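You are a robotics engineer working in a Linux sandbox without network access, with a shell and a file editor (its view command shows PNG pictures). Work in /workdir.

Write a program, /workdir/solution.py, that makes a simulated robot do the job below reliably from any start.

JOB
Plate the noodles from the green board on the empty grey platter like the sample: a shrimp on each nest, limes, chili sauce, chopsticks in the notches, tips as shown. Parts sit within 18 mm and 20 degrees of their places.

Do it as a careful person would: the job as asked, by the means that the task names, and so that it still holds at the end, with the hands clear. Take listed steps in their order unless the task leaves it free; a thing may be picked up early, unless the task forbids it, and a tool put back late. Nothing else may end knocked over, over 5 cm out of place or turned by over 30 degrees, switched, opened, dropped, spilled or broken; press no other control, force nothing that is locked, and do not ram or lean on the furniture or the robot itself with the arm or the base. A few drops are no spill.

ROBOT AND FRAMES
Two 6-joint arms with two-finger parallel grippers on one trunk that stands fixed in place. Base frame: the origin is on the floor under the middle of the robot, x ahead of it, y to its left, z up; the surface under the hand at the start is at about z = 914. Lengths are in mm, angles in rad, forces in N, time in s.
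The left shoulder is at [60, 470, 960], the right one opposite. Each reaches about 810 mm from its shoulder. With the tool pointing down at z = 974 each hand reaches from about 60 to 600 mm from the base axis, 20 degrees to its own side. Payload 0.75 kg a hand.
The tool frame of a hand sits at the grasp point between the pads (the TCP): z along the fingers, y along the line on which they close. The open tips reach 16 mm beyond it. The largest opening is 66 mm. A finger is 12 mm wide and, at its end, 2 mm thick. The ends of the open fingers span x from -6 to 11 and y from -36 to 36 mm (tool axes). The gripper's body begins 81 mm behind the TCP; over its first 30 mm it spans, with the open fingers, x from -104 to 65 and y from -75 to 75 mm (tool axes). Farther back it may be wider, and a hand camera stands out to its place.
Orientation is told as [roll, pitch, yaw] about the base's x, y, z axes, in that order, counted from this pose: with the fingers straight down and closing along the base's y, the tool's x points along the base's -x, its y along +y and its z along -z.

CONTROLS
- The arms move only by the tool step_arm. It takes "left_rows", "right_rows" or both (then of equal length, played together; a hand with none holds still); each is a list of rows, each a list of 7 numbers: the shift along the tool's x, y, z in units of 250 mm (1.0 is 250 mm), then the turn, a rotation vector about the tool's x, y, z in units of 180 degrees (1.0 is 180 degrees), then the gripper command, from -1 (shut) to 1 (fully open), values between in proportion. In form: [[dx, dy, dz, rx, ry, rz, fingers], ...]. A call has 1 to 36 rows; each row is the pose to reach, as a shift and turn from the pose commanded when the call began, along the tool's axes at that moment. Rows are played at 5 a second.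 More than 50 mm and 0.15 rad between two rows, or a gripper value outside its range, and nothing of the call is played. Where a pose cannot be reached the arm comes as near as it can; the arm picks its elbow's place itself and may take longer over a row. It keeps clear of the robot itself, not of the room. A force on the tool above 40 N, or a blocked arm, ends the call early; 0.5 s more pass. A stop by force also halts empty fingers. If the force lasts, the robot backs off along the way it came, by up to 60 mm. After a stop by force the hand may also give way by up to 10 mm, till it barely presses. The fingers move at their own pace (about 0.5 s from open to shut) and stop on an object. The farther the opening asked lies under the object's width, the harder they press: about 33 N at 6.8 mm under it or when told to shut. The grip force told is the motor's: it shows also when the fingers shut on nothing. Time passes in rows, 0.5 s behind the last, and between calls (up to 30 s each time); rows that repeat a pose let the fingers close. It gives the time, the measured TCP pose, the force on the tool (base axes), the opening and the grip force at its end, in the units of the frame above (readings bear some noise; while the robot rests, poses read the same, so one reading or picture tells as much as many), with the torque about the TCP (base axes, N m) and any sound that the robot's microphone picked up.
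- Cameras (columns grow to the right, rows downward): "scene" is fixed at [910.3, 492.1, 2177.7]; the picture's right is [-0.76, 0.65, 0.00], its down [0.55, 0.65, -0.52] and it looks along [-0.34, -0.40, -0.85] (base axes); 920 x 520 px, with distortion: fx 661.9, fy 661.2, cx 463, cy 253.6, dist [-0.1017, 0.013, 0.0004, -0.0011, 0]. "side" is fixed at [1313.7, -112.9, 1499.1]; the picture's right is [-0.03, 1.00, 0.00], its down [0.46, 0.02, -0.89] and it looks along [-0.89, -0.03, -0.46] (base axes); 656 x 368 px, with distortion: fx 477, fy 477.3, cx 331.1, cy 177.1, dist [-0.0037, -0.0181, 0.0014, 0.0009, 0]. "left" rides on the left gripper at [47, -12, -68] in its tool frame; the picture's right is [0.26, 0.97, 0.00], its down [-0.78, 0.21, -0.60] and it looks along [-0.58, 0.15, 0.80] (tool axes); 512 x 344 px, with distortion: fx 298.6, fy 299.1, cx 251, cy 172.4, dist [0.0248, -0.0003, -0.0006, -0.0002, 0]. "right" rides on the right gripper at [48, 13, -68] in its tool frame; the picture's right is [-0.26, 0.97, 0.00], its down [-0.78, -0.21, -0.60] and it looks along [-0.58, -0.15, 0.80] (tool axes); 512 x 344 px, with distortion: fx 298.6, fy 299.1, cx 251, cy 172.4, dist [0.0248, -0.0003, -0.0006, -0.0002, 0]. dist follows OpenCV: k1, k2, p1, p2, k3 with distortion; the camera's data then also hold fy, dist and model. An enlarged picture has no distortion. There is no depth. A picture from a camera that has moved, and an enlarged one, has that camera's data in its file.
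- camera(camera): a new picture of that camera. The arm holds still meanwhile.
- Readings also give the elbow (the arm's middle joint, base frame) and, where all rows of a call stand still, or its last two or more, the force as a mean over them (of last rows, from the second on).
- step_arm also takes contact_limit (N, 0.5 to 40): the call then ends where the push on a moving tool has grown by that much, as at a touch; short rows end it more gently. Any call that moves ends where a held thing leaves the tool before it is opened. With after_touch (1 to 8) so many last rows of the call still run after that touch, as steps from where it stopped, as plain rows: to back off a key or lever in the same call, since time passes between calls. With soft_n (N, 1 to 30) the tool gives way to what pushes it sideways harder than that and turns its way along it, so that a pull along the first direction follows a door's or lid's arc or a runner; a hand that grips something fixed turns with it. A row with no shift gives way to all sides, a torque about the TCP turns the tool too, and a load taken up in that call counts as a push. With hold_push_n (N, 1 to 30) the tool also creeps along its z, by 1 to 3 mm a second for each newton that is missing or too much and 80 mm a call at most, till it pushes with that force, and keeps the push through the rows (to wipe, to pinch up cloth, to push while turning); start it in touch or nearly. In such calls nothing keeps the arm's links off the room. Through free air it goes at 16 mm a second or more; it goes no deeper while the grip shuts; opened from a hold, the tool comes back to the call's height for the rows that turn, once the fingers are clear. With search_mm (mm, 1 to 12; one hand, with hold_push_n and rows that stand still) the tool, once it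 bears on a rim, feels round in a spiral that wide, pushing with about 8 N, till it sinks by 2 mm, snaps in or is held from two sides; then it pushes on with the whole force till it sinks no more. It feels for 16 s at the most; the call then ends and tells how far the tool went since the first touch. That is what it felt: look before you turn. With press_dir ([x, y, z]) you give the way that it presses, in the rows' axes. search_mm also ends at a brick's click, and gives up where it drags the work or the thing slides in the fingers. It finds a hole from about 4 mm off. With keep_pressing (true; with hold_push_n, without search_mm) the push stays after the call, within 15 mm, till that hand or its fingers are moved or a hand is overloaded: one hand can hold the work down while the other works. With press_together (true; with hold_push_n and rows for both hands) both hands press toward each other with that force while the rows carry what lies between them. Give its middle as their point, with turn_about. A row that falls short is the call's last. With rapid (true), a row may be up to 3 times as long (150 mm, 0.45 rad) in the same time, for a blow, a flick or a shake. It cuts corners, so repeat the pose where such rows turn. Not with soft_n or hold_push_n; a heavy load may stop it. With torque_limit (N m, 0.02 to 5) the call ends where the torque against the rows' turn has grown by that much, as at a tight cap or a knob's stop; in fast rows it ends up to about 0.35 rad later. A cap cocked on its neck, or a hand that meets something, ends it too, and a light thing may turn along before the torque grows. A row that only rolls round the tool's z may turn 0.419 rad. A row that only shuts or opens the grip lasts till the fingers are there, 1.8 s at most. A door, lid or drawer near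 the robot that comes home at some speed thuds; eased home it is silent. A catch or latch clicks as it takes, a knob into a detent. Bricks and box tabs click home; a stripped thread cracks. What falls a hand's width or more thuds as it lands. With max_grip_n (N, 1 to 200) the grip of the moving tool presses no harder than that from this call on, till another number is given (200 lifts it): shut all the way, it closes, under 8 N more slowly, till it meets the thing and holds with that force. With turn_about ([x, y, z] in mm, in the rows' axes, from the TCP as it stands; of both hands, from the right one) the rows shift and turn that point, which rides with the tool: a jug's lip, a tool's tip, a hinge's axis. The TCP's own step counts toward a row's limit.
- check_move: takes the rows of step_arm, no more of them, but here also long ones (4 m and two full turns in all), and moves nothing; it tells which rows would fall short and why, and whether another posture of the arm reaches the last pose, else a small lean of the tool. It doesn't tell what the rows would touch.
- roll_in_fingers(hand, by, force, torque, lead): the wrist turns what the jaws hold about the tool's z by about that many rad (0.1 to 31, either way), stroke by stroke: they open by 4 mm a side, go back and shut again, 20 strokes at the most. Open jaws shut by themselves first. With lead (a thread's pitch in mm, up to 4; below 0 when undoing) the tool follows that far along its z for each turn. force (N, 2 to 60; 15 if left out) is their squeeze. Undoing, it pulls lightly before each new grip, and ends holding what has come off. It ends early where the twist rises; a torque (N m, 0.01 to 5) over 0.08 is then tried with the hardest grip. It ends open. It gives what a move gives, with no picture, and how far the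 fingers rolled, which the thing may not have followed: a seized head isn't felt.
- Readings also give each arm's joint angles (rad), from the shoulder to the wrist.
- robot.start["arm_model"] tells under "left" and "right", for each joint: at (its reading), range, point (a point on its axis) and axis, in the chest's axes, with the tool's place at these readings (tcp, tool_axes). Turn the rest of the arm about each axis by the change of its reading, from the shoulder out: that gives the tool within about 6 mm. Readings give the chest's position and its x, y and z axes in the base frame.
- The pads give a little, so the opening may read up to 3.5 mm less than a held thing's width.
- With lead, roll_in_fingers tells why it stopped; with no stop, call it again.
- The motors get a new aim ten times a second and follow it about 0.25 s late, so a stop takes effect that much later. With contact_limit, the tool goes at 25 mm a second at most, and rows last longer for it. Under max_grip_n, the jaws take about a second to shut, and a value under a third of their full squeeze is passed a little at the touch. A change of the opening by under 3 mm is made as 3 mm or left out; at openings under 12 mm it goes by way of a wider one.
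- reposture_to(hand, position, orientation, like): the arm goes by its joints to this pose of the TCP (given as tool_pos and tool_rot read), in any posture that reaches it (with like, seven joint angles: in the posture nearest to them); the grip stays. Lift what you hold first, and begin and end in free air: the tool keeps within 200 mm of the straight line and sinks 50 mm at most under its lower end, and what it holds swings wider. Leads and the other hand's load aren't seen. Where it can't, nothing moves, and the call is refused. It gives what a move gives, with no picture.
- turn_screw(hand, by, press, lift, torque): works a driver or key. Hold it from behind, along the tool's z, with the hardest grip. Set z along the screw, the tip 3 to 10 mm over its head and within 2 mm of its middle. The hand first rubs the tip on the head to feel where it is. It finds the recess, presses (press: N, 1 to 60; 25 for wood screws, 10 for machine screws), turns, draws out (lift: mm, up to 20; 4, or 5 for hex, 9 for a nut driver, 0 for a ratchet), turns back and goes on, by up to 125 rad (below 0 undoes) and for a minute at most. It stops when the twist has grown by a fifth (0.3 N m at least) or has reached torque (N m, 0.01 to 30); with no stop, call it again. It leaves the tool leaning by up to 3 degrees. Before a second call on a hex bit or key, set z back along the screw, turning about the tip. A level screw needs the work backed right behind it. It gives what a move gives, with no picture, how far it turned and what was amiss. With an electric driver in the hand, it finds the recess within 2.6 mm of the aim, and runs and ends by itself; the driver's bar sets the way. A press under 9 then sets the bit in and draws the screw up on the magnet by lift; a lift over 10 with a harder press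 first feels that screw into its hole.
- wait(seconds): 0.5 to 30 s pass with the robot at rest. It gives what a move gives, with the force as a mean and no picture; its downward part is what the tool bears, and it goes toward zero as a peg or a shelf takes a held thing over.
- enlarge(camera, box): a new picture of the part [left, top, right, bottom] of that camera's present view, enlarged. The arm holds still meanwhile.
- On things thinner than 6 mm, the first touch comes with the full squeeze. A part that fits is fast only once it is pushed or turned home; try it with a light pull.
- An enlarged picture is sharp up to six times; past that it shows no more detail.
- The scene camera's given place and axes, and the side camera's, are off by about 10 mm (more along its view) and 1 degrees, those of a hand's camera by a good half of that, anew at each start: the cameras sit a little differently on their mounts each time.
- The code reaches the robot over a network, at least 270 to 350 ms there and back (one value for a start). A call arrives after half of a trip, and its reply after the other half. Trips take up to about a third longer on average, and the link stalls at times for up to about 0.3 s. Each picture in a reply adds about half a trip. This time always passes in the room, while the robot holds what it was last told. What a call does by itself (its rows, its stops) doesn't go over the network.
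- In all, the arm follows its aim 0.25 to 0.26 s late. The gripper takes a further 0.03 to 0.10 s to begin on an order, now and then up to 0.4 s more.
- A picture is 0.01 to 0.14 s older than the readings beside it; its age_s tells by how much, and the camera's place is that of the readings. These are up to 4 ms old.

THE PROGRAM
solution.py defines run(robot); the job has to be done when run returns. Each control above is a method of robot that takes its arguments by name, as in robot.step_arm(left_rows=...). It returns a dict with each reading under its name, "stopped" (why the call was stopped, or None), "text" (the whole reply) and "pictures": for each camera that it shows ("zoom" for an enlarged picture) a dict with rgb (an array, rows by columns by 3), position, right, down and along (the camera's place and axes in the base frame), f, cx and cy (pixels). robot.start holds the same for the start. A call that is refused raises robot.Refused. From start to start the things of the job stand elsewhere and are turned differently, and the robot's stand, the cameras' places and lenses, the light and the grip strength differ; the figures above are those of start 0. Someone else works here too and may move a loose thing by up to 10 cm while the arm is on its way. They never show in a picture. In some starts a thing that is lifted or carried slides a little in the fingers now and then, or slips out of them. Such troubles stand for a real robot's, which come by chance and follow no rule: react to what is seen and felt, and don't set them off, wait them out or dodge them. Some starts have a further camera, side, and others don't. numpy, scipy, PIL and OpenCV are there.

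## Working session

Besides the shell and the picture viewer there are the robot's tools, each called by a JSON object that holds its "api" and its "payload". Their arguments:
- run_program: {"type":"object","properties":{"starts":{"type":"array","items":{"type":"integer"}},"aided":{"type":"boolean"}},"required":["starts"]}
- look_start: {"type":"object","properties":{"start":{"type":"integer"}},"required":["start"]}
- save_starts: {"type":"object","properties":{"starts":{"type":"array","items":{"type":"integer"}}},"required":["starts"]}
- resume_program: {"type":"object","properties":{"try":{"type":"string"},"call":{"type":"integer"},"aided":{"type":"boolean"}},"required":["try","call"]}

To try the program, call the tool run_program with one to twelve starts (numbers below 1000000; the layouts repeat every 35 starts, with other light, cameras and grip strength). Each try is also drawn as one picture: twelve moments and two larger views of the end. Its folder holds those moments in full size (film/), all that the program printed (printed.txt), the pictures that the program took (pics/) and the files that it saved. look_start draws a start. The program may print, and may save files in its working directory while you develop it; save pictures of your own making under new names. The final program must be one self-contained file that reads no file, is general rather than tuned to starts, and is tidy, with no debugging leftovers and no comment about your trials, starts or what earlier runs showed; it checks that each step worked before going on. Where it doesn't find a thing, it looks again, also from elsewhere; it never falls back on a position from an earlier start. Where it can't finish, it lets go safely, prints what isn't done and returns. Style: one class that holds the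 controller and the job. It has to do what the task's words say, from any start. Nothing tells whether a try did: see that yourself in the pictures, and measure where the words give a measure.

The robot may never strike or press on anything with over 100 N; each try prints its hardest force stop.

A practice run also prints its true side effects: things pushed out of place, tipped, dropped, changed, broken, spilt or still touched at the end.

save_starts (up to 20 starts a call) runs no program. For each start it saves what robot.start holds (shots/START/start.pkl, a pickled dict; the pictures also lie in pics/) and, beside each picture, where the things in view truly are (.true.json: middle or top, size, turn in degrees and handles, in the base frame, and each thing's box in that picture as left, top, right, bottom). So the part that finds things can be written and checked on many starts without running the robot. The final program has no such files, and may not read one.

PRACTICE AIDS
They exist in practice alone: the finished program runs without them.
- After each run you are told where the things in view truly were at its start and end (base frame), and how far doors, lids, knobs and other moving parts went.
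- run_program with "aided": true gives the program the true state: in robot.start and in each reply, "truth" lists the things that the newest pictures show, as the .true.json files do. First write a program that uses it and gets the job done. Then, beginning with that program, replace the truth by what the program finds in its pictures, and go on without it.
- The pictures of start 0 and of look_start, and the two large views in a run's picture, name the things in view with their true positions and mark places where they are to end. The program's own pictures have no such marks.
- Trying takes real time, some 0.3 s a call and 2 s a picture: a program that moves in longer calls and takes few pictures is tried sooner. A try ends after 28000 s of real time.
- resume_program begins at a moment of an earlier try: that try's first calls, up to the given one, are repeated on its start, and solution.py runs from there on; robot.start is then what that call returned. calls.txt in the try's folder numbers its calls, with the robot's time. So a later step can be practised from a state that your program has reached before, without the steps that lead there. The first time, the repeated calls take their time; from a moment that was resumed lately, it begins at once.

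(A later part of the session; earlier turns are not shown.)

View /workdir/dev/sc0.png

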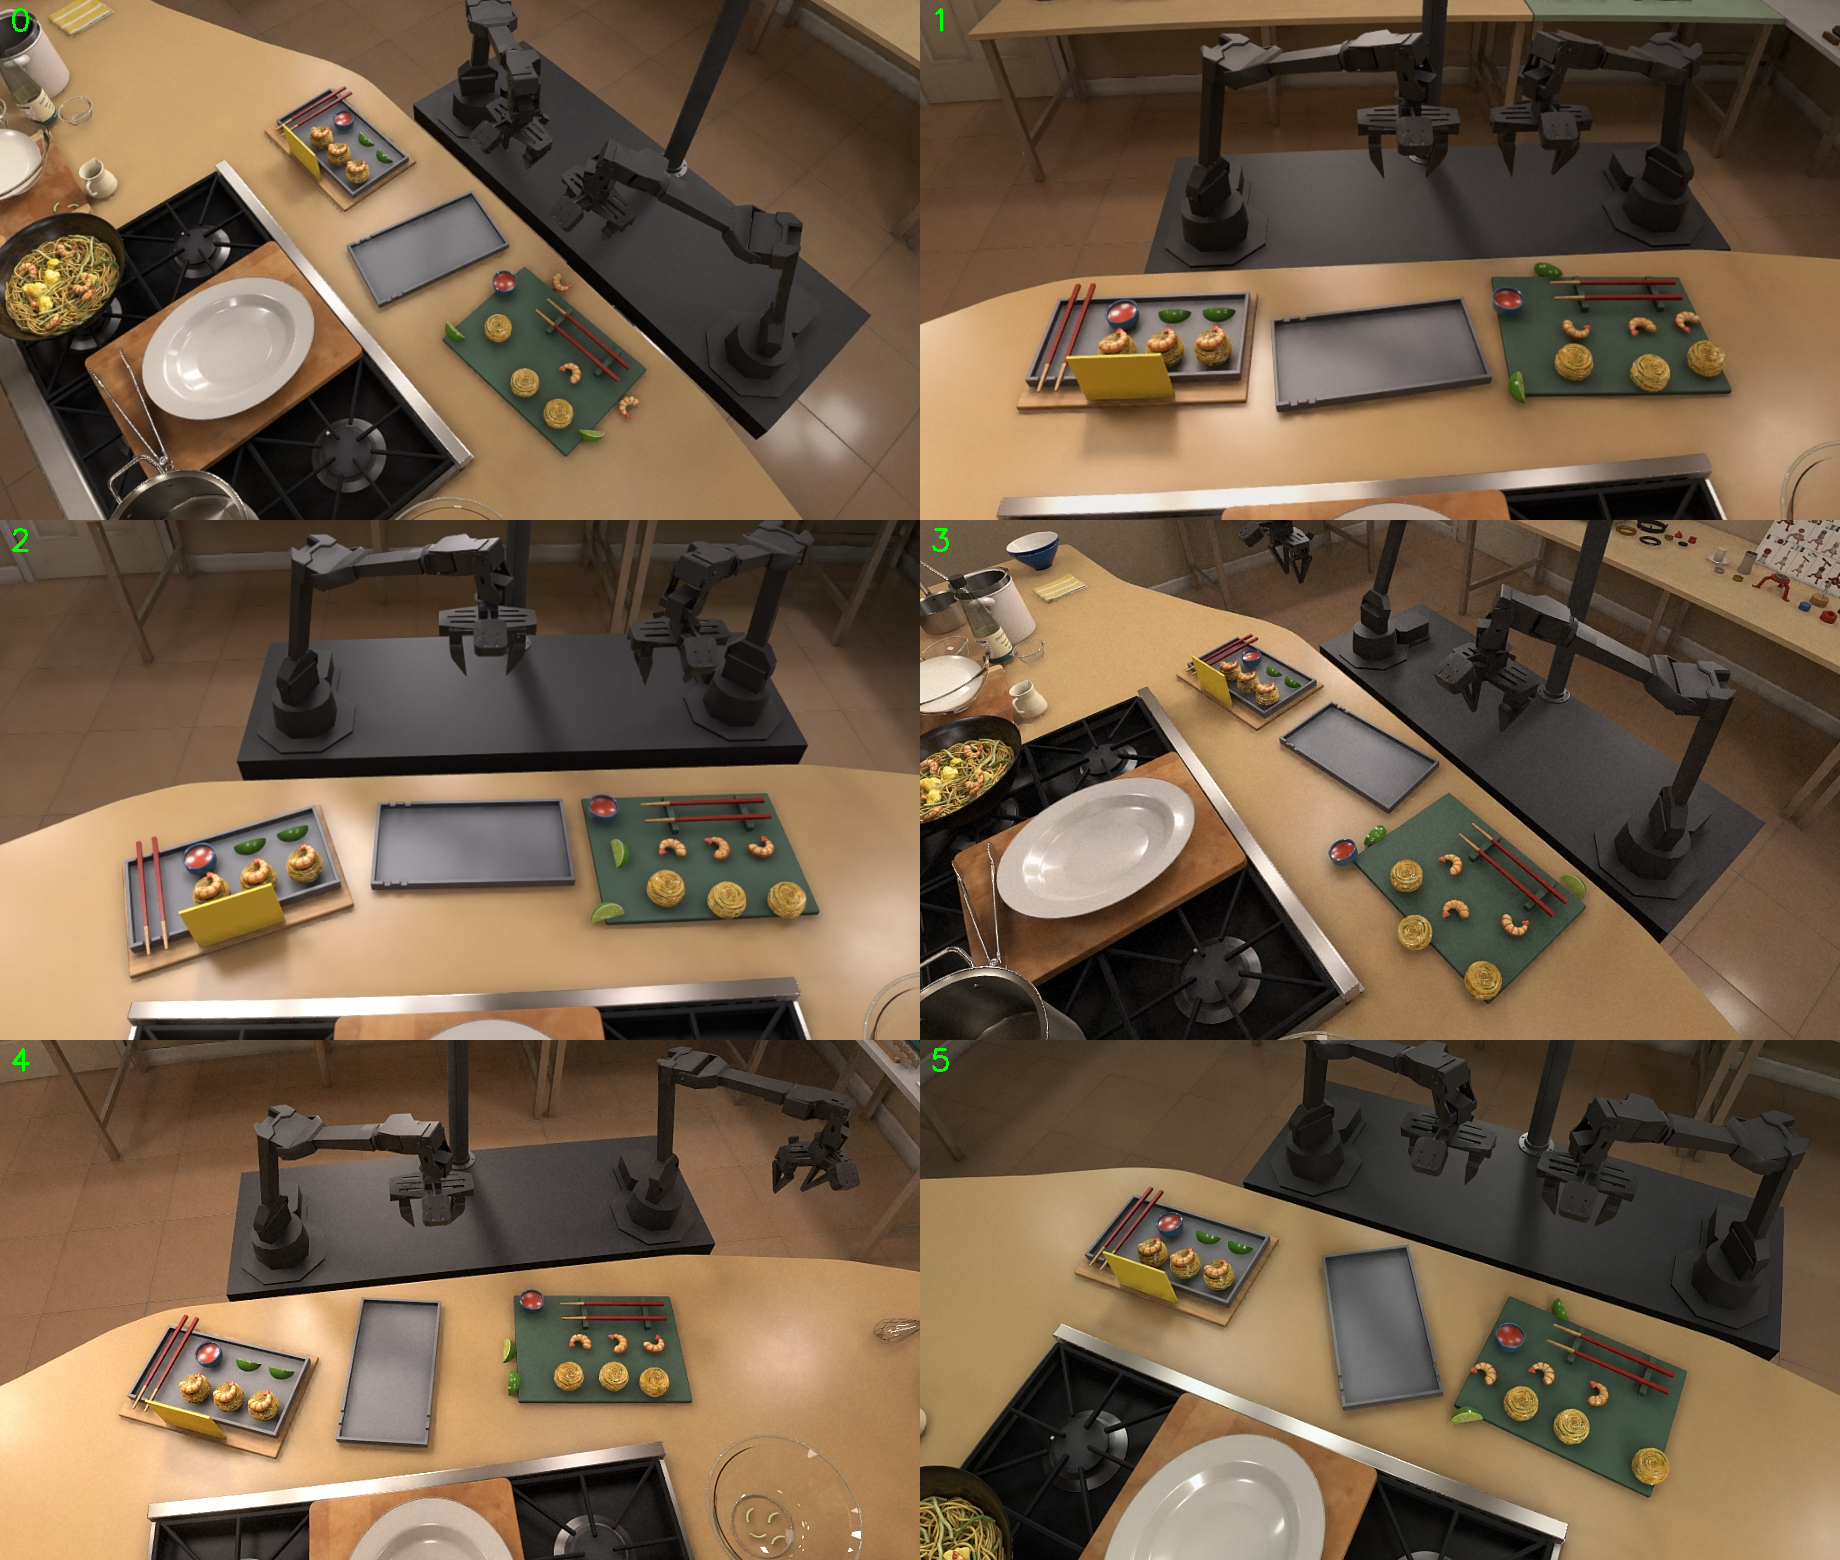

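View /workdir/dev/sc6.png

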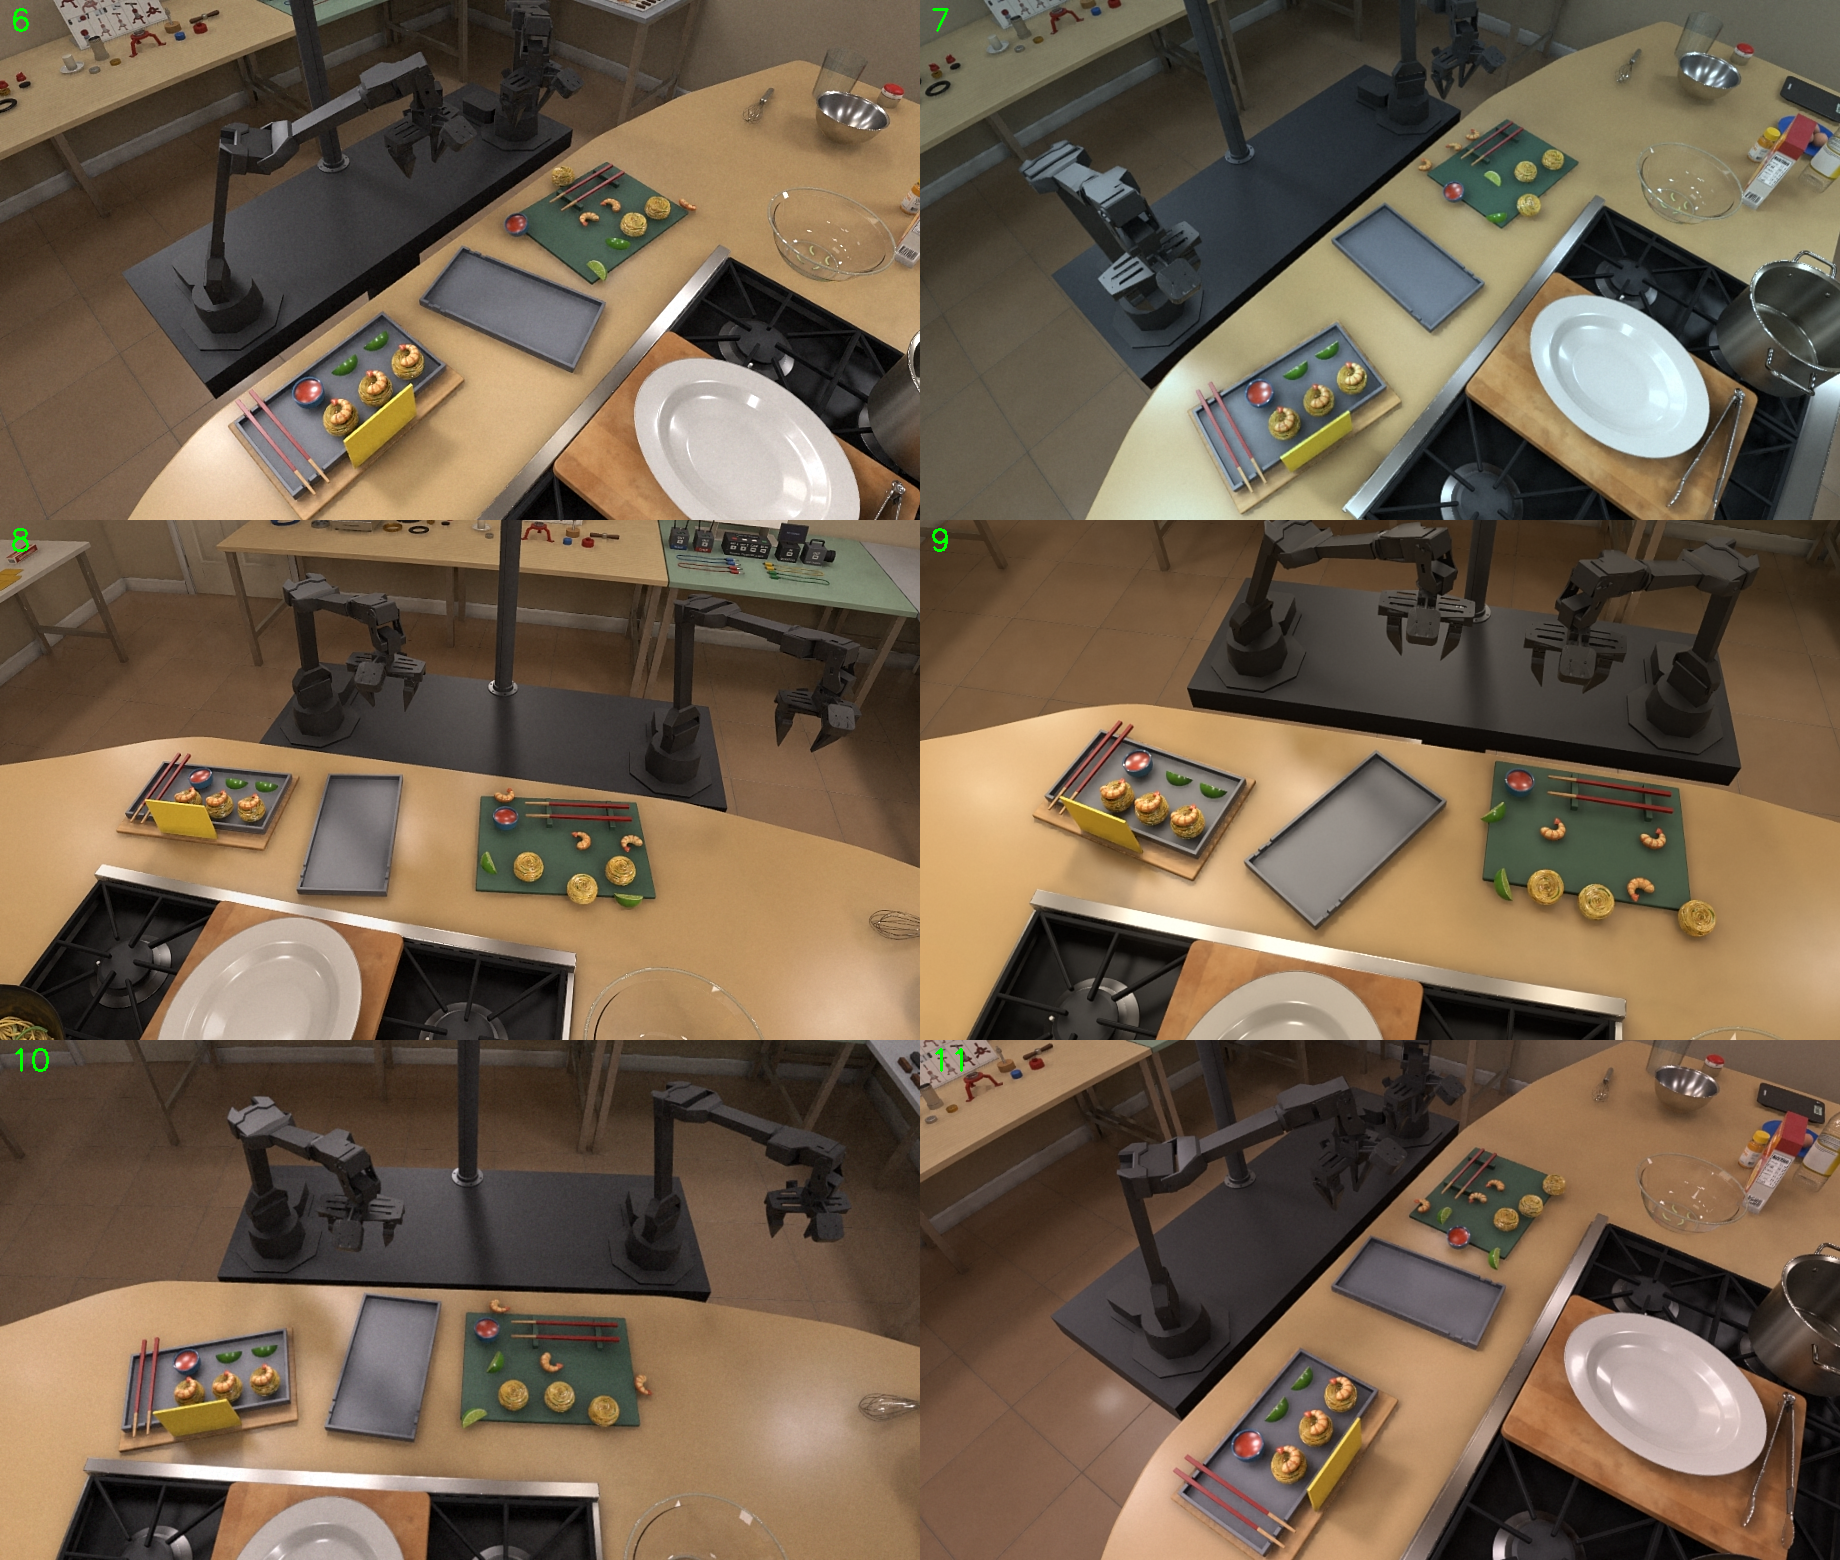

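View /workdir/dev/sc12.png

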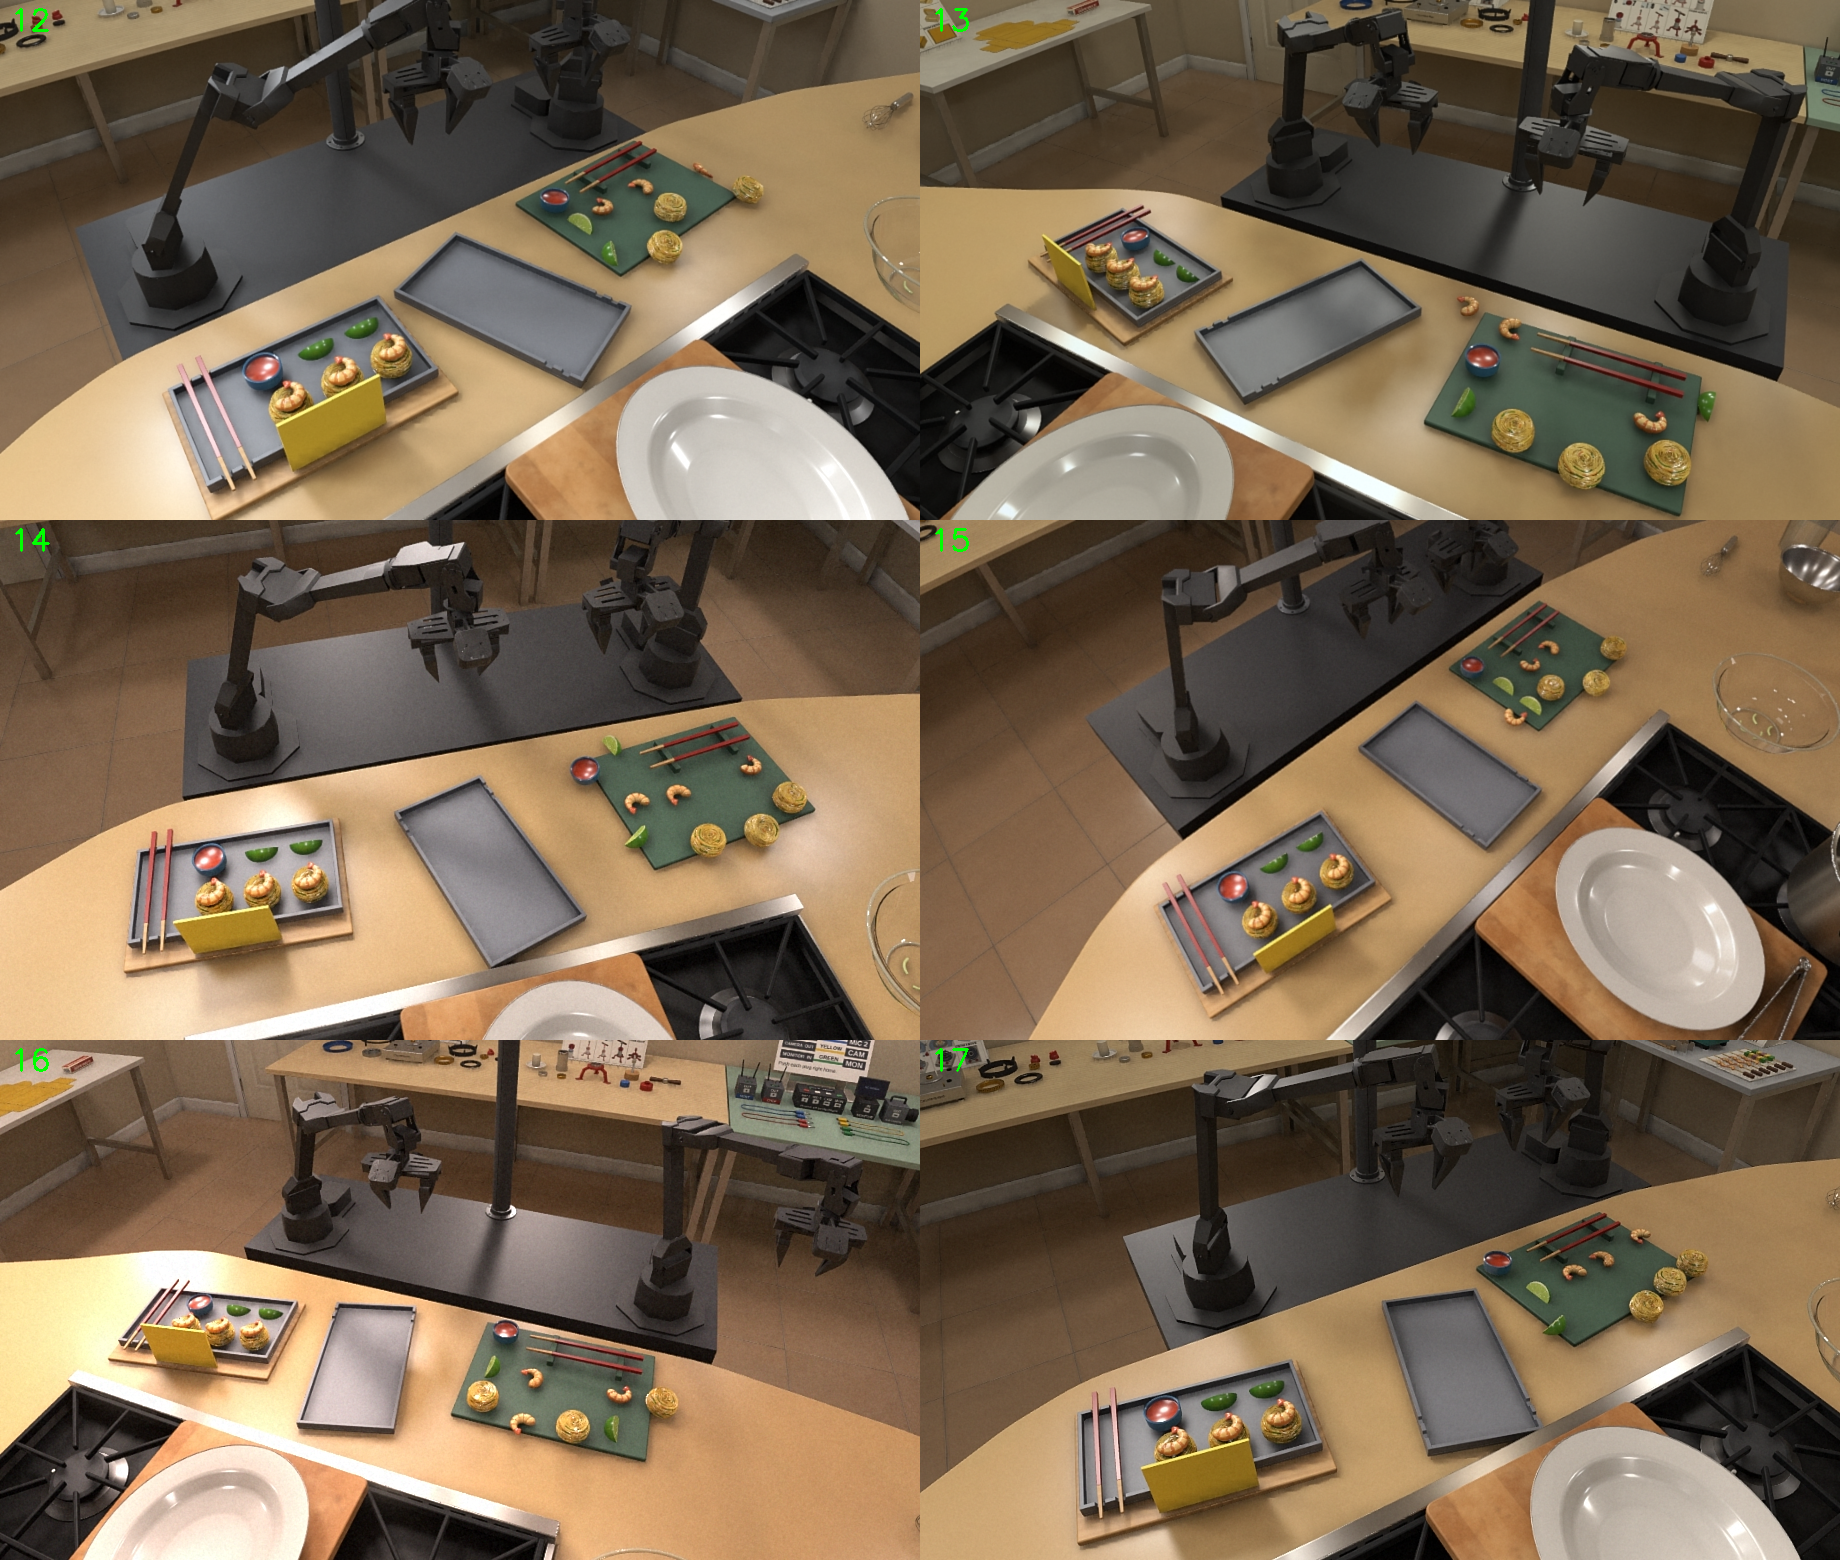

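```bash
cd /workdir; python3 - <<'E'
import json,pickle,os
for i in range(40):
    T={}
    d=pickle.load(open(f'shots/{i}/start.pkl','rb'))
    t=json.load(open(f'shots/{i}/pics/000_scene.true.json'))['things']
    s=f"{i} "
    for x in t:
        if x['name'] in('oblong platter','garnish board'): s+=f"{x['name'][:3]} {x['centre']} {x['yaw']} | "
    s+=f"n={len(t)} side={'side' in d['pictures']} cam={d['pictures']['scene']['position']} f={d['pictures']['scene']['f']} L={d['left_tool_pos']} R={d['right_tool_pos']}"
    print(s)
E
```

```text
0 obl [468.0, -164.0, 923.0] -11.0 | gar [449.0, 190.0, 926.0] -86.0 | n=13 side=True cam=[ 910.3  492.1 2177.7] f=661.9 L=[270.8, 102.1, 1124.1] R=[263.6, -117.9, 1124.6]
1 obl [465.0, -167.0, 923.0] -85.0 | gar [450.0, 204.0, 926.0] -94.0 | n=13 side=True cam=[1126.5 -217.4 1715.8] f=648.7 L=[271.7, 98.5, 1123.7] R=[267.2, -109.5, 1123.2]
2 obl [472.0, -132.0, 923.0] -91.0 | gar [509.0, 234.0, 926.0] -90.0 | n=13 side=True cam=[1130.3 -165.8 1796.1] f=661.4 L=[300.9, 187.1, 1124.3] R=[268.9, -104.4, 1123.8]
3 obl [405.0, -68.0, 923.0] -77.0 | gar [442.0, 316.0, 926.0] -88.0 | n=14 side=True cam=[ 833.6  612.  1717.9] f=507.3 L=[301.0, 186.5, 1149.1] R=[300.9, -470.0, 1156.6]
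4 obl [468.0, -219.0, 923.0] -11.0 | gar [474.0, 202.0, 926.0] -98.0 | n=13 side=True cam=[1053.5 -152.1 1981.4] f=606.9 L=[260.7, 646.4, 1119.3] R=[266.6, -110.7, 1124.9]
5 obl [464.0, -143.0, 923.0] 31.0 | gar [462.0, 217.0, 926.0] -96.0 | n=13 side=True cam=[1001.6   95.4 1873.7] f=630.9 L=[263.3, 120.1, 1124.7] R=[269.0, -105.0, 1124.4]
6 obl [521.0, -97.0, 923.0] -166.0 | gar [499.0, 238.0, 926.0] -97.0 | n=14 side=True cam=[ 910.6 -634.7 1745.1] f=548.1 L=[306.9, 176.3, 1124.8] R=[276.2, -84.0, 1124.2]
7 obl [456.0, -43.0, 923.0] -7.0 | gar [464.0, 370.0, 926.0] -97.0 | n=14 side=True cam=[ 828.6 -569.6 1816.8] f=488.7 L=[308.8, 317.2, 1125.5] R=[300.6, -469.5, 1157.3]
8 obl [486.0, -209.0, 923.0] 10.0 | n=12 side=True cam=[1207.6  167.3 1815.2] f=582.5 L=[263.0, 644.0, 1120.9] R=[309.3, -171.1, 1125.8]
9 obl [533.0, -147.0, 923.0] -32.0 | gar [453.0, 256.0, 926.0] -90.0 | n=13 side=True cam=[1097.7   20.3 1866.6] f=641.8 L=[311.3, 168.1, 1124.8] R=[279.1, -73.2, 1124.3]
10 obl [454.0, -139.0, 923.0] -6.0 | gar [450.0, 183.0, 926.0] -90.0 | n=14 side=True cam=[1058.7   28.8 1925.9] f=599.1 L=[258.0, 648.9, 1118.1] R=[311.7, -166.6, 1125.3]
11 obl [454.0, -148.0, 923.0] 5.0 | gar [449.0, 203.0, 926.0] -92.0 | n=14 side=True cam=[ 780.3 -796.9 1749.8] f=522.4 L=[276.8, 82.3, 1124.2] R=[304.9, -179.2, 1125.7]
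12 obl [496.0, -69.0, 923.0] 21.0 | gar [411.0, 272.0, 926.0] -85.0 | n=14 side=True cam=[1021.5 -527.9 1632.5] f=656.1 L=[294.2, 197.2, 1125.3] R=[281.8, -63.5, 1123.9]
13 obl [529.0, -112.0, 923.0] -25.0 | gar [492.0, 299.0, 926.0] -88.0 | n=13 side=True cam=[1189.6  372.3 1624.3] f=661.4 L=[292.3, 200.5, 1125.8] R=[273.7, -91.7, 1124.6]
14 obl [513.0, -92.0, 923.0] -165.0 | gar [444.0, 327.0, 926.0] -83.0 | n=13 side=True cam=[1069.7 -272.8 1834.6] f=661.9 L=[295.1, 195.5, 1157.0] R=[276.6, -82.5, 1124.4]
15 obl [487.0, -157.0, 923.0] 2.0 | gar [423.0, 220.0, 926.0] -89.0 | n=13 side=True cam=[ 852.6 -677.2 1817.3] f=568.4 L=[277.1, 82.2, 1124.5] R=[261.1, -123.5, 1124.8]
16 obl [526.0, -71.0, 923.0] -165.0 | n=12 side=True cam=[1221.2  362.4 1760.5] f=601.1 L=[220.3, 683.7, 1120.1] R=[277.9, -78.6, 1124.5]
17 obl [514.0, -226.0, 923.0] -17.0 | gar [437.0, 125.0, 926.0] -85.0 | n=13 side=True cam=[1088.6 -660.8 1670.7] f=661.9 L=[274.3, 92.4, 1124.3] R=[305.7, -176.4, 1125.3]
18 obl [441.0, -87.0, 923.0] -26.0 | gar [453.0, 362.0, 926.0] -91.0 | n=13 side=True cam=[1130.2    8.2 1755.2] f=638.8 L=[270.6, 229.2, 1153.6] R=[285.3, -45.2, 1123.8]
19 obl [503.0, -152.0, 923.0] -82.0 | n=12 side=True cam=[1239.2  338.1 1801.9] f=572.6 L=[242.0, 665.7, 1141.2] R=[274.0, -90.6, 1124.4]
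20 obl [501.0, -120.0, 923.0] -3.0 | gar [433.0, 290.0, 926.0] -85.0 | n=13 side=True cam=[ 989.5 -648.9 1651. ] f=572.6 L=[303.1, 182.3, 1125.4] R=[276.6, -83.2, 1124.1]
21 obl [499.0, -153.0, 923.0] 98.0 | gar [457.0, 245.0, 926.0] -98.0 | n=13 side=True cam=[ 943.   528.6 1892.3] f=631.4 L=[239.8, 667.4, 1120.0] R=[270.6, -100.3, 1124.4]
22 obl [492.0, -165.0, 923.0] -80.0 | gar [445.0, 195.0, 926.0] -90.0 | n=13 side=True cam=[1222.4 -177.  1656.8] f=621.3 L=[261.1, 125.5, 1155.3] R=[275.6, -86.7, 1124.2]
23 obl [468.0, -169.0, 923.0] 175.0 | gar [460.0, 209.0, 926.0] -97.0 | n=13 side=True cam=[1296.9  203.6 1670.8] f=583.3 L=[245.9, 661.7, 1119.8] R=[262.9, -119.5, 1124.6]
24 obl [468.0, -73.0, 923.0] 170.0 | gar [445.0, 245.0, 926.0] -90.0 | n=13 side=True cam=[1410.7   38.9 1901.5] f=661.9 L=[279.9, 216.8, 1125.8] R=[285.1, -48.9, 1124.8]
25 obl [474.0, -148.0, 923.0] -179.0 | gar [445.0, 195.0, 926.0] -90.0 | n=13 side=True cam=[1185.5  226.5 1577. ] f=648.1 L=[303.9, 180.2, 1125.4] R=[271.1, -99.9, 1124.7]
26 obl [502.0, -53.0, 923.0] -164.0 | gar [494.0, 345.0, 926.0] -95.0 | n=13 side=True cam=[1085.3   86.1 1862.7] f=649.1 L=[310.2, 280.7, 1150.9] R=[282.1, -60.3, 1123.7]
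27 obl [518.0, -105.0, 923.0] 35.0 | gar [456.0, 305.0, 926.0] -91.0 | n=13 side=True cam=[1058.6  300.8 1775.6] f=654.9 L=[281.3, 215.3, 1125.1] R=[281.7, -62.9, 1124.4]
28 obl [397.0, -201.0, 923.0] -86.0 | gar [445.0, 195.0, 926.0] -90.0 | n=13 side=True cam=[1387.1 -411.1 2076.5] f=661.9 L=[257.4, 650.0, 1118.8] R=[262.9, -118.6, 1123.7]
29 obl [376.0, -168.0, 923.0] -91.0 | gar [449.0, 195.0, 926.0] -89.0 | n=13 side=True cam=[ 636.6 -750.9 1883.2] f=431.3 L=[297.0, 192.5, 1125.3] R=[279.7, -73.2, 1124.8]
30 obl [494.0, -104.0, 923.0] 14.0 | gar [456.0, 261.0, 926.0] -75.0 | n=13 side=True cam=[1145.5  -50.  1767.3] f=642.0 L=[300.3, 186.8, 1125.0] R=[281.1, -66.9, 1124.4]
31 obl [482.0, -213.0, 923.0] 34.0 | gar [447.0, 208.0, 926.0] -89.0 | n=13 side=True cam=[ 647.3 -751.8 1860. ] f=465.9 L=[312.9, 165.1, 1125.0] R=[267.6, -108.6, 1153.5]
32 obl [454.0, -185.0, 923.0] 152.0 | n=12 side=True cam=[1147.1  386.5 1861.3] f=609.9 L=[255.6, 651.9, 1119.6] R=[266.9, -111.9, 1149.5]
33 obl [467.0, -25.0, 923.0] -170.0 | gar [434.0, 306.0, 926.0] -92.0 | n=14 side=True cam=[ 696.9 -480.3 1863. ] f=514.3 L=[282.4, 213.8, 1125.5] R=[283.1, -57.0, 1124.4]
34 obl [469.0, -169.0, 923.0] 16.0 | gar [440.0, 190.0, 926.0] -88.0 | n=13 side=True cam=[1382.8  -13.6 2009.1] f=661.9 L=[261.3, 123.5, 1125.1] R=[259.5, -126.5, 1125.0]
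35 obl [468.0, -164.0, 923.0] -11.0 | gar [449.0, 190.0, 926.0] -86.0 | n=13 side=True cam=[ 606.  -680.6 1899.4] f=456.2 L=[309.4, 172.8, 1159.2] R=[259.8, -126.8, 1124.9]
36 obl [465.0, -167.0, 923.0] -85.0 | gar [450.0, 204.0, 926.0] -94.0 | n=13 side=True cam=[ 958.4 -816.  2079.5] f=661.9 L=[265.7, 114.2, 1123.7] R=[270.5, -101.4, 1123.3]
37 obl [472.0, -132.0, 923.0] -91.0 | gar [509.0, 234.0, 926.0] -90.0 | n=13 side=True cam=[1183.9 -212.5 1881.1] f=632.5 L=[241.9, 666.3, 1147.1] R=[276.7, -82.0, 1123.2]
38 obl [405.0, -68.0, 923.0] -77.0 | gar [442.0, 316.0, 926.0] -88.0 | n=14 side=True cam=[1177.6 -338.4 1669.3] f=661.9 L=[302.3, 184.1, 1123.9] R=[300.9, -469.9, 1156.8]
39 obl [468.0, -219.0, 923.0] -11.0 | gar [474.0, 202.0, 926.0] -98.0 | n=13 side=True cam=[ 773.7 -616.3 1882. ] f=529.3 L=[276.6, 83.8, 1124.0] R=[258.5, -129.2, 1154.9]
```

```bash
cd /workdir; python3 - <<'E'
import json,pickle,os
for i in range(35):
    allt={}
    t=json.load(open(f'shots/{i}/pics/000_scene.true.json'))['things']
    print(i, ' ; '.join(f"{x['name'].split()[-1][:5]} {x['centre'][0]:.0f},{x['centre'][1]:.0f},{x['centre'][2]:.0f} y{x['yaw']:.0f}"+(f" T{x['tilt']}" if x['tilt'] else '') for x in t))
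names=set()
import glob
for f in glob.glob('shots/*/pics/*.true.json'):
    for x in json.load(open(f))['things']: names.add((x['name'],tuple(x['size']),tuple(sorted(x.keys()))))
for n in sorted(names): print(n)
E
```

```text
0 platt 468,-164,923 y-11 ; nest 518,300,939 y-86 ; nest 525,213,939 y-86 ; nest 486,90,939 y-163 ; shrim 396,380,921 y164 ; shrim 303,92,921 y-119 ; shrim 440,256,931 y55 ; wedge 562,35,934 y-87 ; wedge 497,376,930 y-40 T23 ; dish 406,20,935 y81 ; chops 391,220,942 y-176 ; chops 355,218,942 y-176 ; board 449,190,926 y-86
1 platt 465,-167,923 y-85 ; nest 534,338,939 y132 ; nest 553,239,939 y165 ; nest 523,128,939 y-94 ; shrim 452,347,931 y96 ; shrim 458,264,931 y68 ; shrim 450,154,931 y-142 ; wedge 553,32,934 y174 ; wedge 308,144,931 y-126 T17 ; dish 389,54,935 y27 ; chops 398,243,942 y176 ; chops 362,246,942 y176 ; board 450,204,926 y-94
2 platt 472,-132,923 y-91 ; nest 618,347,939 y116 ; nest 613,252,939 y-114 ; nest 586,162,939 y-90 ; shrim 509,344,931 y-90 ; shrim 509,269,931 y-20 ; shrim 509,194,931 y50 ; wedge 614,64,934 y104 ; wedge 508,110,934 y0 ; dish 421,93,935 y150 ; chops 454,269,942 y180 ; chops 418,269,942 y180 ; board 509,234,926 y-90
3 platt 405,-68,923 y-77 ; nest 547,462,939 y3 ; nest 578,337,936 y92 T19 ; nest 523,248,939 y-88 ; shrim 437,426,931 y-88 ; shrim 498,349,931 y109 ; shrim 444,276,931 y52 ; wedge 506,136,929 y7 T32 ; wedge 283,438,919 y-91 T120 ; dish 580,138,931 y159 T18 ; chops 385,348,942 y-178 ; chops 349,347,942 y-178 ; dish 466,-463,966 y-78 ; board 442,316,926 y-88
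4 platt 468,-219,923 y-11 ; nest 577,284,939 y68 ; nest 554,208,939 y-98 ; nest 542,121,939 y-98 ; shrim 490,311,931 y-98 ; shrim 479,237,931 y-28 ; shrim 469,163,931 y42 ; wedge 531,11,930 y-15 T39 ; wedge 459,20,924 y-15 ; dish 358,83,935 y147 ; chops 425,245,942 y172 ; chops 389,250,942 y172 ; board 474,202,926 y-98
5 platt 464,-143,923 y31 ; nest 560,360,939 y73 ; nest 541,226,939 y-96 ; nest 532,138,939 y-96 ; shrim 463,158,931 y39 ; shrim 466,252,931 y-26 ; shrim 500,65,931 y38 ; wedge 581,58,932 y117 T18 ; wedge 314,155,931 y-149 T14 ; dish 417,86,935 y-96 ; chops 411,258,942 y174 ; chops 375,262,942 y174 ; board 462,217,926 y-96
6 platt 521,-97,923 y-166 ; nest 590,333,939 y-97 ; nest 579,246,939 y-97 ; nest 360,281,935 y-92 T15 ; shrim 631,408,926 y172 T22 ; shrim 504,273,931 y-27 ; shrim 495,199,931 y43 ; wedge 595,92,934 y-15 ; wedge 582,179,934 y-152 ; dish 390,71,932 y9 T22 ; chops 449,280,942 y173 ; chops 413,284,942 y173 ; board 499,238,926 y-97 ; dish 451,-451,966 y-90
7 platt 456,-43,923 y-7 ; nest 553,465,939 y-97 ; nest 521,375,939 y-121 ; nest 585,278,937 y114 T26 ; shrim 322,425,921 y-113 ; shrim 293,238,921 y-96 ; shrim 317,342,927 y-36 T21 ; wedge 545,201,934 y-130 ; wedge 466,314,934 y-9 ; dish 419,197,933 y52 T26 ; chops 413,411,942 y173 ; chops 377,415,942 y173 ; board 464,370,926 y-97 ; dish 497,-434,966 y-104
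8 platt 486,-209,923 y10 ; nest 500,329,939 y-82 ; nest 556,259,939 y105 ; nest 524,154,939 y-82 ; shrim 421,352,931 y99 ; shrim 432,249,931 y-12 ; shrim 333,79,931 y-80 ; wedge 559,348,929 y-85 T27 ; wedge 523,75,934 y-153 ; dish 407,93,935 y93 ; chops 378,241,942 y-172 ; chops 342,236,942 y-172
9 platt 533,-147,923 y-32 ; nest 594,429,935 y32 T16 ; nest 594,267,935 y82 T17 ; nest 584,186,938 y-12 T28 ; shrim 453,366,931 y-90 ; shrim 558,341,931 y96 ; shrim 467,194,931 y-75 ; wedge 589,118,931 y-156 T20 ; wedge 451,97,934 y-40 ; dish 383,131,935 y-90 ; chops 398,291,942 y-180 ; chops 362,291,942 y-180 ; board 453,256,926 y-90
10 platt 454,-139,923 y-6 ; nest 555,282,939 y-25 ; nest 528,200,939 y-90 ; nest 527,112,939 y-90 ; shrim 489,370,924 y165 T24 ; shrim 448,187,931 y-167 ; shrim 309,84,926 y-166 T19 ; wedge 568,34,934 y125 ; wedge 451,81,934 y-24 ; dish 379,59,935 y-90 ; chops 395,219,942 y180 ; chops 359,219,942 y180 ; dish 518,-487,966 y-75 ; board 450,183,926 y-90
11 platt 454,-148,923 y5 ; nest 574,316,939 y38 ; nest 555,207,939 y170 ; nest 525,130,939 y-92 ; shrim 435,167,931 y2 ; shrim 450,238,931 y-22 ; shrim 332,72,931 y-76 ; wedge 389,75,934 y92 ; wedge 547,13,930 y112 T16 ; dish 458,21,932 y-91 T20 ; chops 395,239,942 y178 ; chops 359,240,942 y178 ; board 449,203,926 y-92 ; dish 441,-563,966 y-88
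12 platt 496,-69,923 y21 ; nest 532,464,935 y143 T17 ; nest 487,295,939 y-85 ; nest 553,209,936 y-66 T19 ; shrim 431,459,924 y144 T34 ; shrim 408,307,931 y-15 ; shrim 407,203,931 y-88 ; wedge 505,128,934 y143 ; wedge 421,149,934 y5 ; dish 351,142,935 y-85 ; chops 353,303,942 y-175 ; chops 318,300,942 y-175 ; board 411,272,926 y-85 ; dish 466,-397,966 y-91
13 platt 529,-112,923 y-25 ; nest 555,442,939 y-102 ; nest 608,344,939 y-62 ; nest 595,249,939 y158 ; shrim 488,408,931 y-88 ; shrim 401,180,931 y163 ; shrim 372,91,921 y1 ; wedge 571,174,934 y2 ; wedge 412,479,929 y179 T28 ; dish 491,165,935 y57 ; chops 436,332,942 y-178 ; chops 400,330,942 y-178 ; board 492,299,926 y-88
14 platt 513,-92,923 y-165 ; nest 521,464,939 y-57 ; nest 571,378,937 y-3 T25 ; nest 568,276,939 y180 ; shrim 430,436,931 y-83 ; shrim 463,274,931 y80 ; shrim 463,194,931 y81 ; wedge 529,170,934 y-57 ; wedge 317,211,931 y3 T15 ; dish 373,132,931 y-147 T18 ; chops 385,355,942 y-173 ; chops 349,351,942 y-173 ; board 444,327,926 y-83
15 platt 487,-157,923 y2 ; nest 528,358,939 y2 ; nest 561,238,936 y40 T19 ; nest 502,150,939 y-89 ; shrim 424,181,931 y-147 ; shrim 423,255,931 y-19 ; shrim 493,41,927 y172 T28 ; wedge 500,94,934 y1 ; wedge 425,96,934 y1 ; dish 345,75,935 y100 ; chops 368,254,942 y-179 ; chops 332,254,942 y-179 ; board 423,220,926 y-89
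16 platt 526,-71,923 y-165 ; nest 457,483,935 y-115 T16 ; nest 562,340,939 y-76 ; nest 547,175,939 y-2 ; shrim 457,406,931 y-88 ; shrim 471,246,931 y6 ; shrim 579,257,931 y116 ; wedge 536,403,934 y-176 ; wedge 464,172,934 y2 ; dish 373,169,935 y-155 ; chops 405,329,942 y-178 ; chops 369,328,942 y-178
17 platt 514,-226,923 y-17 ; nest 533,295,939 y179 ; nest 551,213,939 y168 ; nest 576,128,935 y63 T18 ; shrim 416,282,931 y77 ; shrim 434,160,931 y-15 ; shrim 441,85,931 y55 ; wedge 533,-34,934 y-73 ; wedge 448,1,934 y5 ; dish 352,-25,935 y-90 ; chops 380,155,942 y-175 ; chops 344,152,942 y-175 ; board 437,125,926 y-85
18 platt 441,-87,923 y-26 ; nest 573,457,939 y-25 ; nest 553,369,939 y85 ; nest 568,272,939 y168 ; shrim 479,496,931 y135 ; shrim 454,397,931 y-21 ; shrim 453,322,931 y49 ; wedge 572,190,934 y-171 ; wedge 466,183,932 y-16 T25 ; dish 338,208,935 y19 ; chops 399,398,942 y179 ; chops 363,398,942 y179 ; board 453,362,926 y-91
19 platt 503,-152,923 y-82 ; nest 634,367,935 y53 T15 ; nest 572,272,939 y-88 ; nest 576,184,939 y-88 ; shrim 529,381,931 y92 ; shrim 493,287,931 y-18 ; shrim 496,212,931 y52 ; wedge 617,112,934 y-88 ; wedge 500,128,934 y2 ; dish 365,85,932 y-171 T20 ; chops 438,285,942 y-178 ; chops 403,284,942 y-178
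20 platt 501,-120,923 y-3 ; nest 555,441,936 y62 T22 ; nest 503,341,939 y122 ; nest 517,226,939 y-85 ; shrim 413,371,931 y4 ; shrim 431,480,925 y123 T18 ; shrim 437,250,931 y55 ; wedge 286,238,919 y-80 T120 ; wedge 489,98,919 y-1 T120 ; dish 372,131,935 y-13 ; chops 376,321,942 y-175 ; chops 340,318,942 y-175 ; board 433,290,926 y-85
21 platt 499,-153,923 y98 ; nest 576,332,939 y101 ; nest 537,251,939 y-98 ; nest 587,165,935 y-168 T17 ; shrim 504,378,931 y167 ; shrim 463,280,931 y-28 ; shrim 452,206,931 y42 ; wedge 550,87,934 y168 ; wedge 439,123,934 y-8 ; dish 306,130,932 y0 T24 ; chops 408,288,942 y172 ; chops 373,293,942 y172 ; board 457,245,926 y-98
22 platt 492,-165,923 y-80 ; nest 523,300,939 y-90 ; nest 496,380,935 y18 T17 ; nest 532,145,939 y-45 ; shrim 559,229,931 y10 ; shrim 445,230,931 y-20 ; shrim 445,155,931 y50 ; wedge 516,51,934 y112 ; wedge 445,71,934 y0 ; dish 334,45,935 y116 ; chops 390,230,942 y180 ; chops 354,230,942 y180 ; board 445,195,926 y-90
23 platt 468,-169,923 y175 ; nest 569,349,939 y172 ; nest 576,226,939 y21 ; nest 529,130,939 y-97 ; shrim 473,376,931 y162 ; shrim 473,307,931 y-81 ; shrim 311,222,921 y-82 ; wedge 580,51,924 y95 ; wedge 430,109,934 y-86 ; dish 358,100,935 y-174 ; chops 409,250,942 y173 ; chops 373,255,942 y173 ; board 460,209,926 y-97
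24 platt 468,-73,923 y170 ; nest 586,391,935 y-47 T17 ; nest 537,275,939 y84 ; nest 585,175,935 y8 T17 ; shrim 472,353,931 y135 ; shrim 445,280,931 y-20 ; shrim 484,194,931 y-98 ; wedge 304,274,930 y21 T16 ; wedge 511,76,934 y-8 ; dish 305,168,931 y-81 T17 ; chops 390,280,942 y-180 ; chops 354,280,942 y-180 ; board 445,245,926 y-90
25 platt 474,-148,923 y-179 ; nest 584,311,935 y53 T18 ; nest 559,220,939 y39 ; nest 523,124,939 y-90 ; shrim 486,379,927 y102 T20 ; shrim 445,230,931 y-20 ; shrim 439,88,931 y90 ; wedge 520,68,934 y0 ; wedge 364,91,934 y-11 ; dish 307,255,931 y84 T19 ; chops 390,230,942 y-180 ; chops 354,230,942 y-180 ; board 445,195,926 y-90
26 platt 502,-53,923 y-164 ; nest 630,485,939 y-58 ; nest 573,356,939 y-95 ; nest 623,263,936 y-14 T20 ; shrim 511,521,927 y70 T22 ; shrim 605,167,921 y-157 ; shrim 498,284,931 y-173 ; wedge 542,201,934 y-159 ; wedge 352,308,929 y-85 T36 ; dish 364,222,935 y138 ; chops 442,385,942 y175 ; chops 406,388,942 y175 ; board 494,345,926 y-95
27 platt 518,-105,923 y35 ; nest 535,408,939 y-91 ; nest 534,320,939 y-91 ; nest 533,232,939 y-91 ; shrim 467,453,931 y-172 ; shrim 456,340,931 y-21 ; shrim 455,265,931 y49 ; wedge 516,137,934 y-124 ; wedge 440,171,934 y-49 ; dish 361,171,935 y43 ; chops 401,340,942 y179 ; chops 365,341,942 y179 ; board 456,305,926 y-91
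28 platt 397,-201,923 y-86 ; nest 585,354,935 y-77 T17 ; nest 578,205,937 y-114 T23 ; nest 523,124,939 y-90 ; shrim 429,316,931 y-95 ; shrim 557,10,924 y-45 T33 ; shrim 469,209,931 y-75 ; wedge 520,68,934 y0 ; wedge 445,71,934 y0 ; dish 312,42,932 y134 T24 ; chops 390,230,942 y-180 ; chops 354,230,942 y-180 ; board 445,195,926 y-90
29 platt 376,-168,923 y-91 ; nest 508,379,935 y2 T18 ; nest 508,214,939 y125 ; nest 549,117,939 y-55 ; shrim 448,305,931 y-89 ; shrim 516,298,931 y168 ; shrim 311,339,928 y169 T25 ; wedge 554,29,934 y144 ; wedge 307,219,928 y98 T19 ; dish 309,70,931 y-103 T17 ; chops 394,230,942 y-179 ; chops 358,229,942 y-179 ; board 449,195,926 y-89
30 platt 494,-104,923 y14 ; nest 512,403,939 y166 ; nest 526,298,939 y-75 ; nest 579,229,939 y97 ; shrim 419,387,931 y25 ; shrim 446,295,931 y-5 ; shrim 497,84,924 y-20 T36 ; wedge 562,159,934 y15 ; wedge 489,142,934 y15 ; dish 357,98,931 y119 T19 ; chops 393,280,942 y-165 ; chops 359,271,942 y-165 ; board 456,261,926 y-75
31 platt 482,-213,923 y34 ; nest 582,346,936 y134 T19 ; nest 307,274,935 y2 T18 ; nest 527,138,939 y-89 ; shrim 465,306,931 y1 ; shrim 575,224,931 y-100 T48 ; shrim 448,168,931 y51 ; wedge 551,47,934 y81 ; wedge 586,144,929 y-89 T29 ; dish 413,82,935 y-22 ; chops 392,242,942 y-179 ; chops 356,241,942 y-179 ; board 447,208,926 y-89
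32 platt 454,-185,923 y152 ; nest 577,294,939 y-107 ; nest 551,210,939 y-107 ; nest 513,54,939 y143 ; shrim 503,321,931 y-107 ; shrim 482,250,931 y-37 ; shrim 460,178,931 y33 ; wedge 320,202,931 y-158 T13 ; wedge 400,112,934 y99 ; dish 545,133,935 y-94 ; chops 429,266,942 y163 ; chops 395,276,942 y163
33 platt 467,-25,923 y-170 ; nest 516,408,939 y-92 ; nest 569,319,936 y-105 T22 ; nest 464,187,939 y1 ; shrim 562,231,929 y-149 T30 ; shrim 436,341,931 y-22 ; shrim 433,266,931 y48 ; wedge 550,143,934 y87 ; wedge 510,485,929 y173 T35 ; dish 327,150,935 y87 ; chops 381,343,942 y178 ; chops 345,345,942 y178 ; board 434,306,926 y-92 ; dish 444,-368,966 y-89
34 platt 469,-169,923 y16 ; nest 528,381,935 y103 T16 ; nest 517,210,939 y-88 ; nest 547,136,939 y19 ; shrim 522,275,931 y-179 ; shrim 431,290,931 y46 ; shrim 435,193,931 y118 ; wedge 591,57,922 y-91 T109 ; wedge 459,91,934 y152 ; dish 356,43,935 y34 ; chops 384,223,942 y-178 ; chops 348,221,942 y-178 ; board 440,190,926 y-88
('chili sauce dish', (52.0, 52.0, 22.0), ('box', 'centre', 'foot_top_z', 'name', 'size', 'tilt', 'yaw'))
('chili sauce dish', (52.0, 52.0, 22.0), ('centre', 'foot_top_z', 'name', 'size', 'tilt', 'yaw'))
('garnish board', (340.0, 250.0, 24.0), ('box', 'centre', 'foot_top_z', 'name', 'size', 'tilt', 'yaw'))
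('garnish board', (340.0, 250.0, 24.0), ('centre', 'foot_top_z', 'name', 'size', 'tilt', 'yaw'))
('jumbo shrimp', (44.0, 43.0, 14.0), ('box', 'centre', 'foot_top_z', 'name', 'size', 'tilt', 'yaw'))
('jumbo shrimp', (44.0, 43.0, 14.0), ('centre', 'foot_top_z', 'name', 'size', 'tilt', 'yaw'))
('lime wedge', (54.0, 24.0, 21.0), ('box', 'centre', 'foot_top_z', 'name', 'size', 'tilt', 'yaw'))
('lime wedge', (54.0, 24.0, 21.0), ('centre', 'foot_top_z', 'name', 'size', 'tilt', 'yaw'))
('noodle nest', (56.0, 56.0, 30.0), ('box', 'centre', 'foot_top_z', 'name', 'size', 'tilt', 'yaw'))
('noodle nest', (56.0, 56.0, 30.0), ('centre', 'foot_top_z', 'name', 'size', 'tilt', 'yaw'))
('oblong platter', (320.0, 170.0, 18.0), ('box', 'centre', 'foot_top_z', 'name', 'size', 'tilt', 'yaw'))
('oblong platter', (320.0, 170.0, 18.0), ('centre', 'foot_top_z', 'name', 'size', 'tilt', 'yaw'))
('red chopstick', (8.0, 220.0, 8.0), ('box', 'centre', 'foot_top_z', 'name', 'size', 'tilt', 'yaw'))
('red chopstick', (8.0, 220.0, 8.0), ('centre', 'foot_top_z', 'name', 'size', 'tilt', 'yaw'))
('sample dish', (340.0, 235.0, 105.0), ('box', 'centre', 'foot_top_z', 'name', 'size', 'tilt', 'yaw'))
('sample dish', (340.0, 235.0, 105.0), ('centre', 'foot_top_z', 'name', 'size', 'tilt', 'yaw'))
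```

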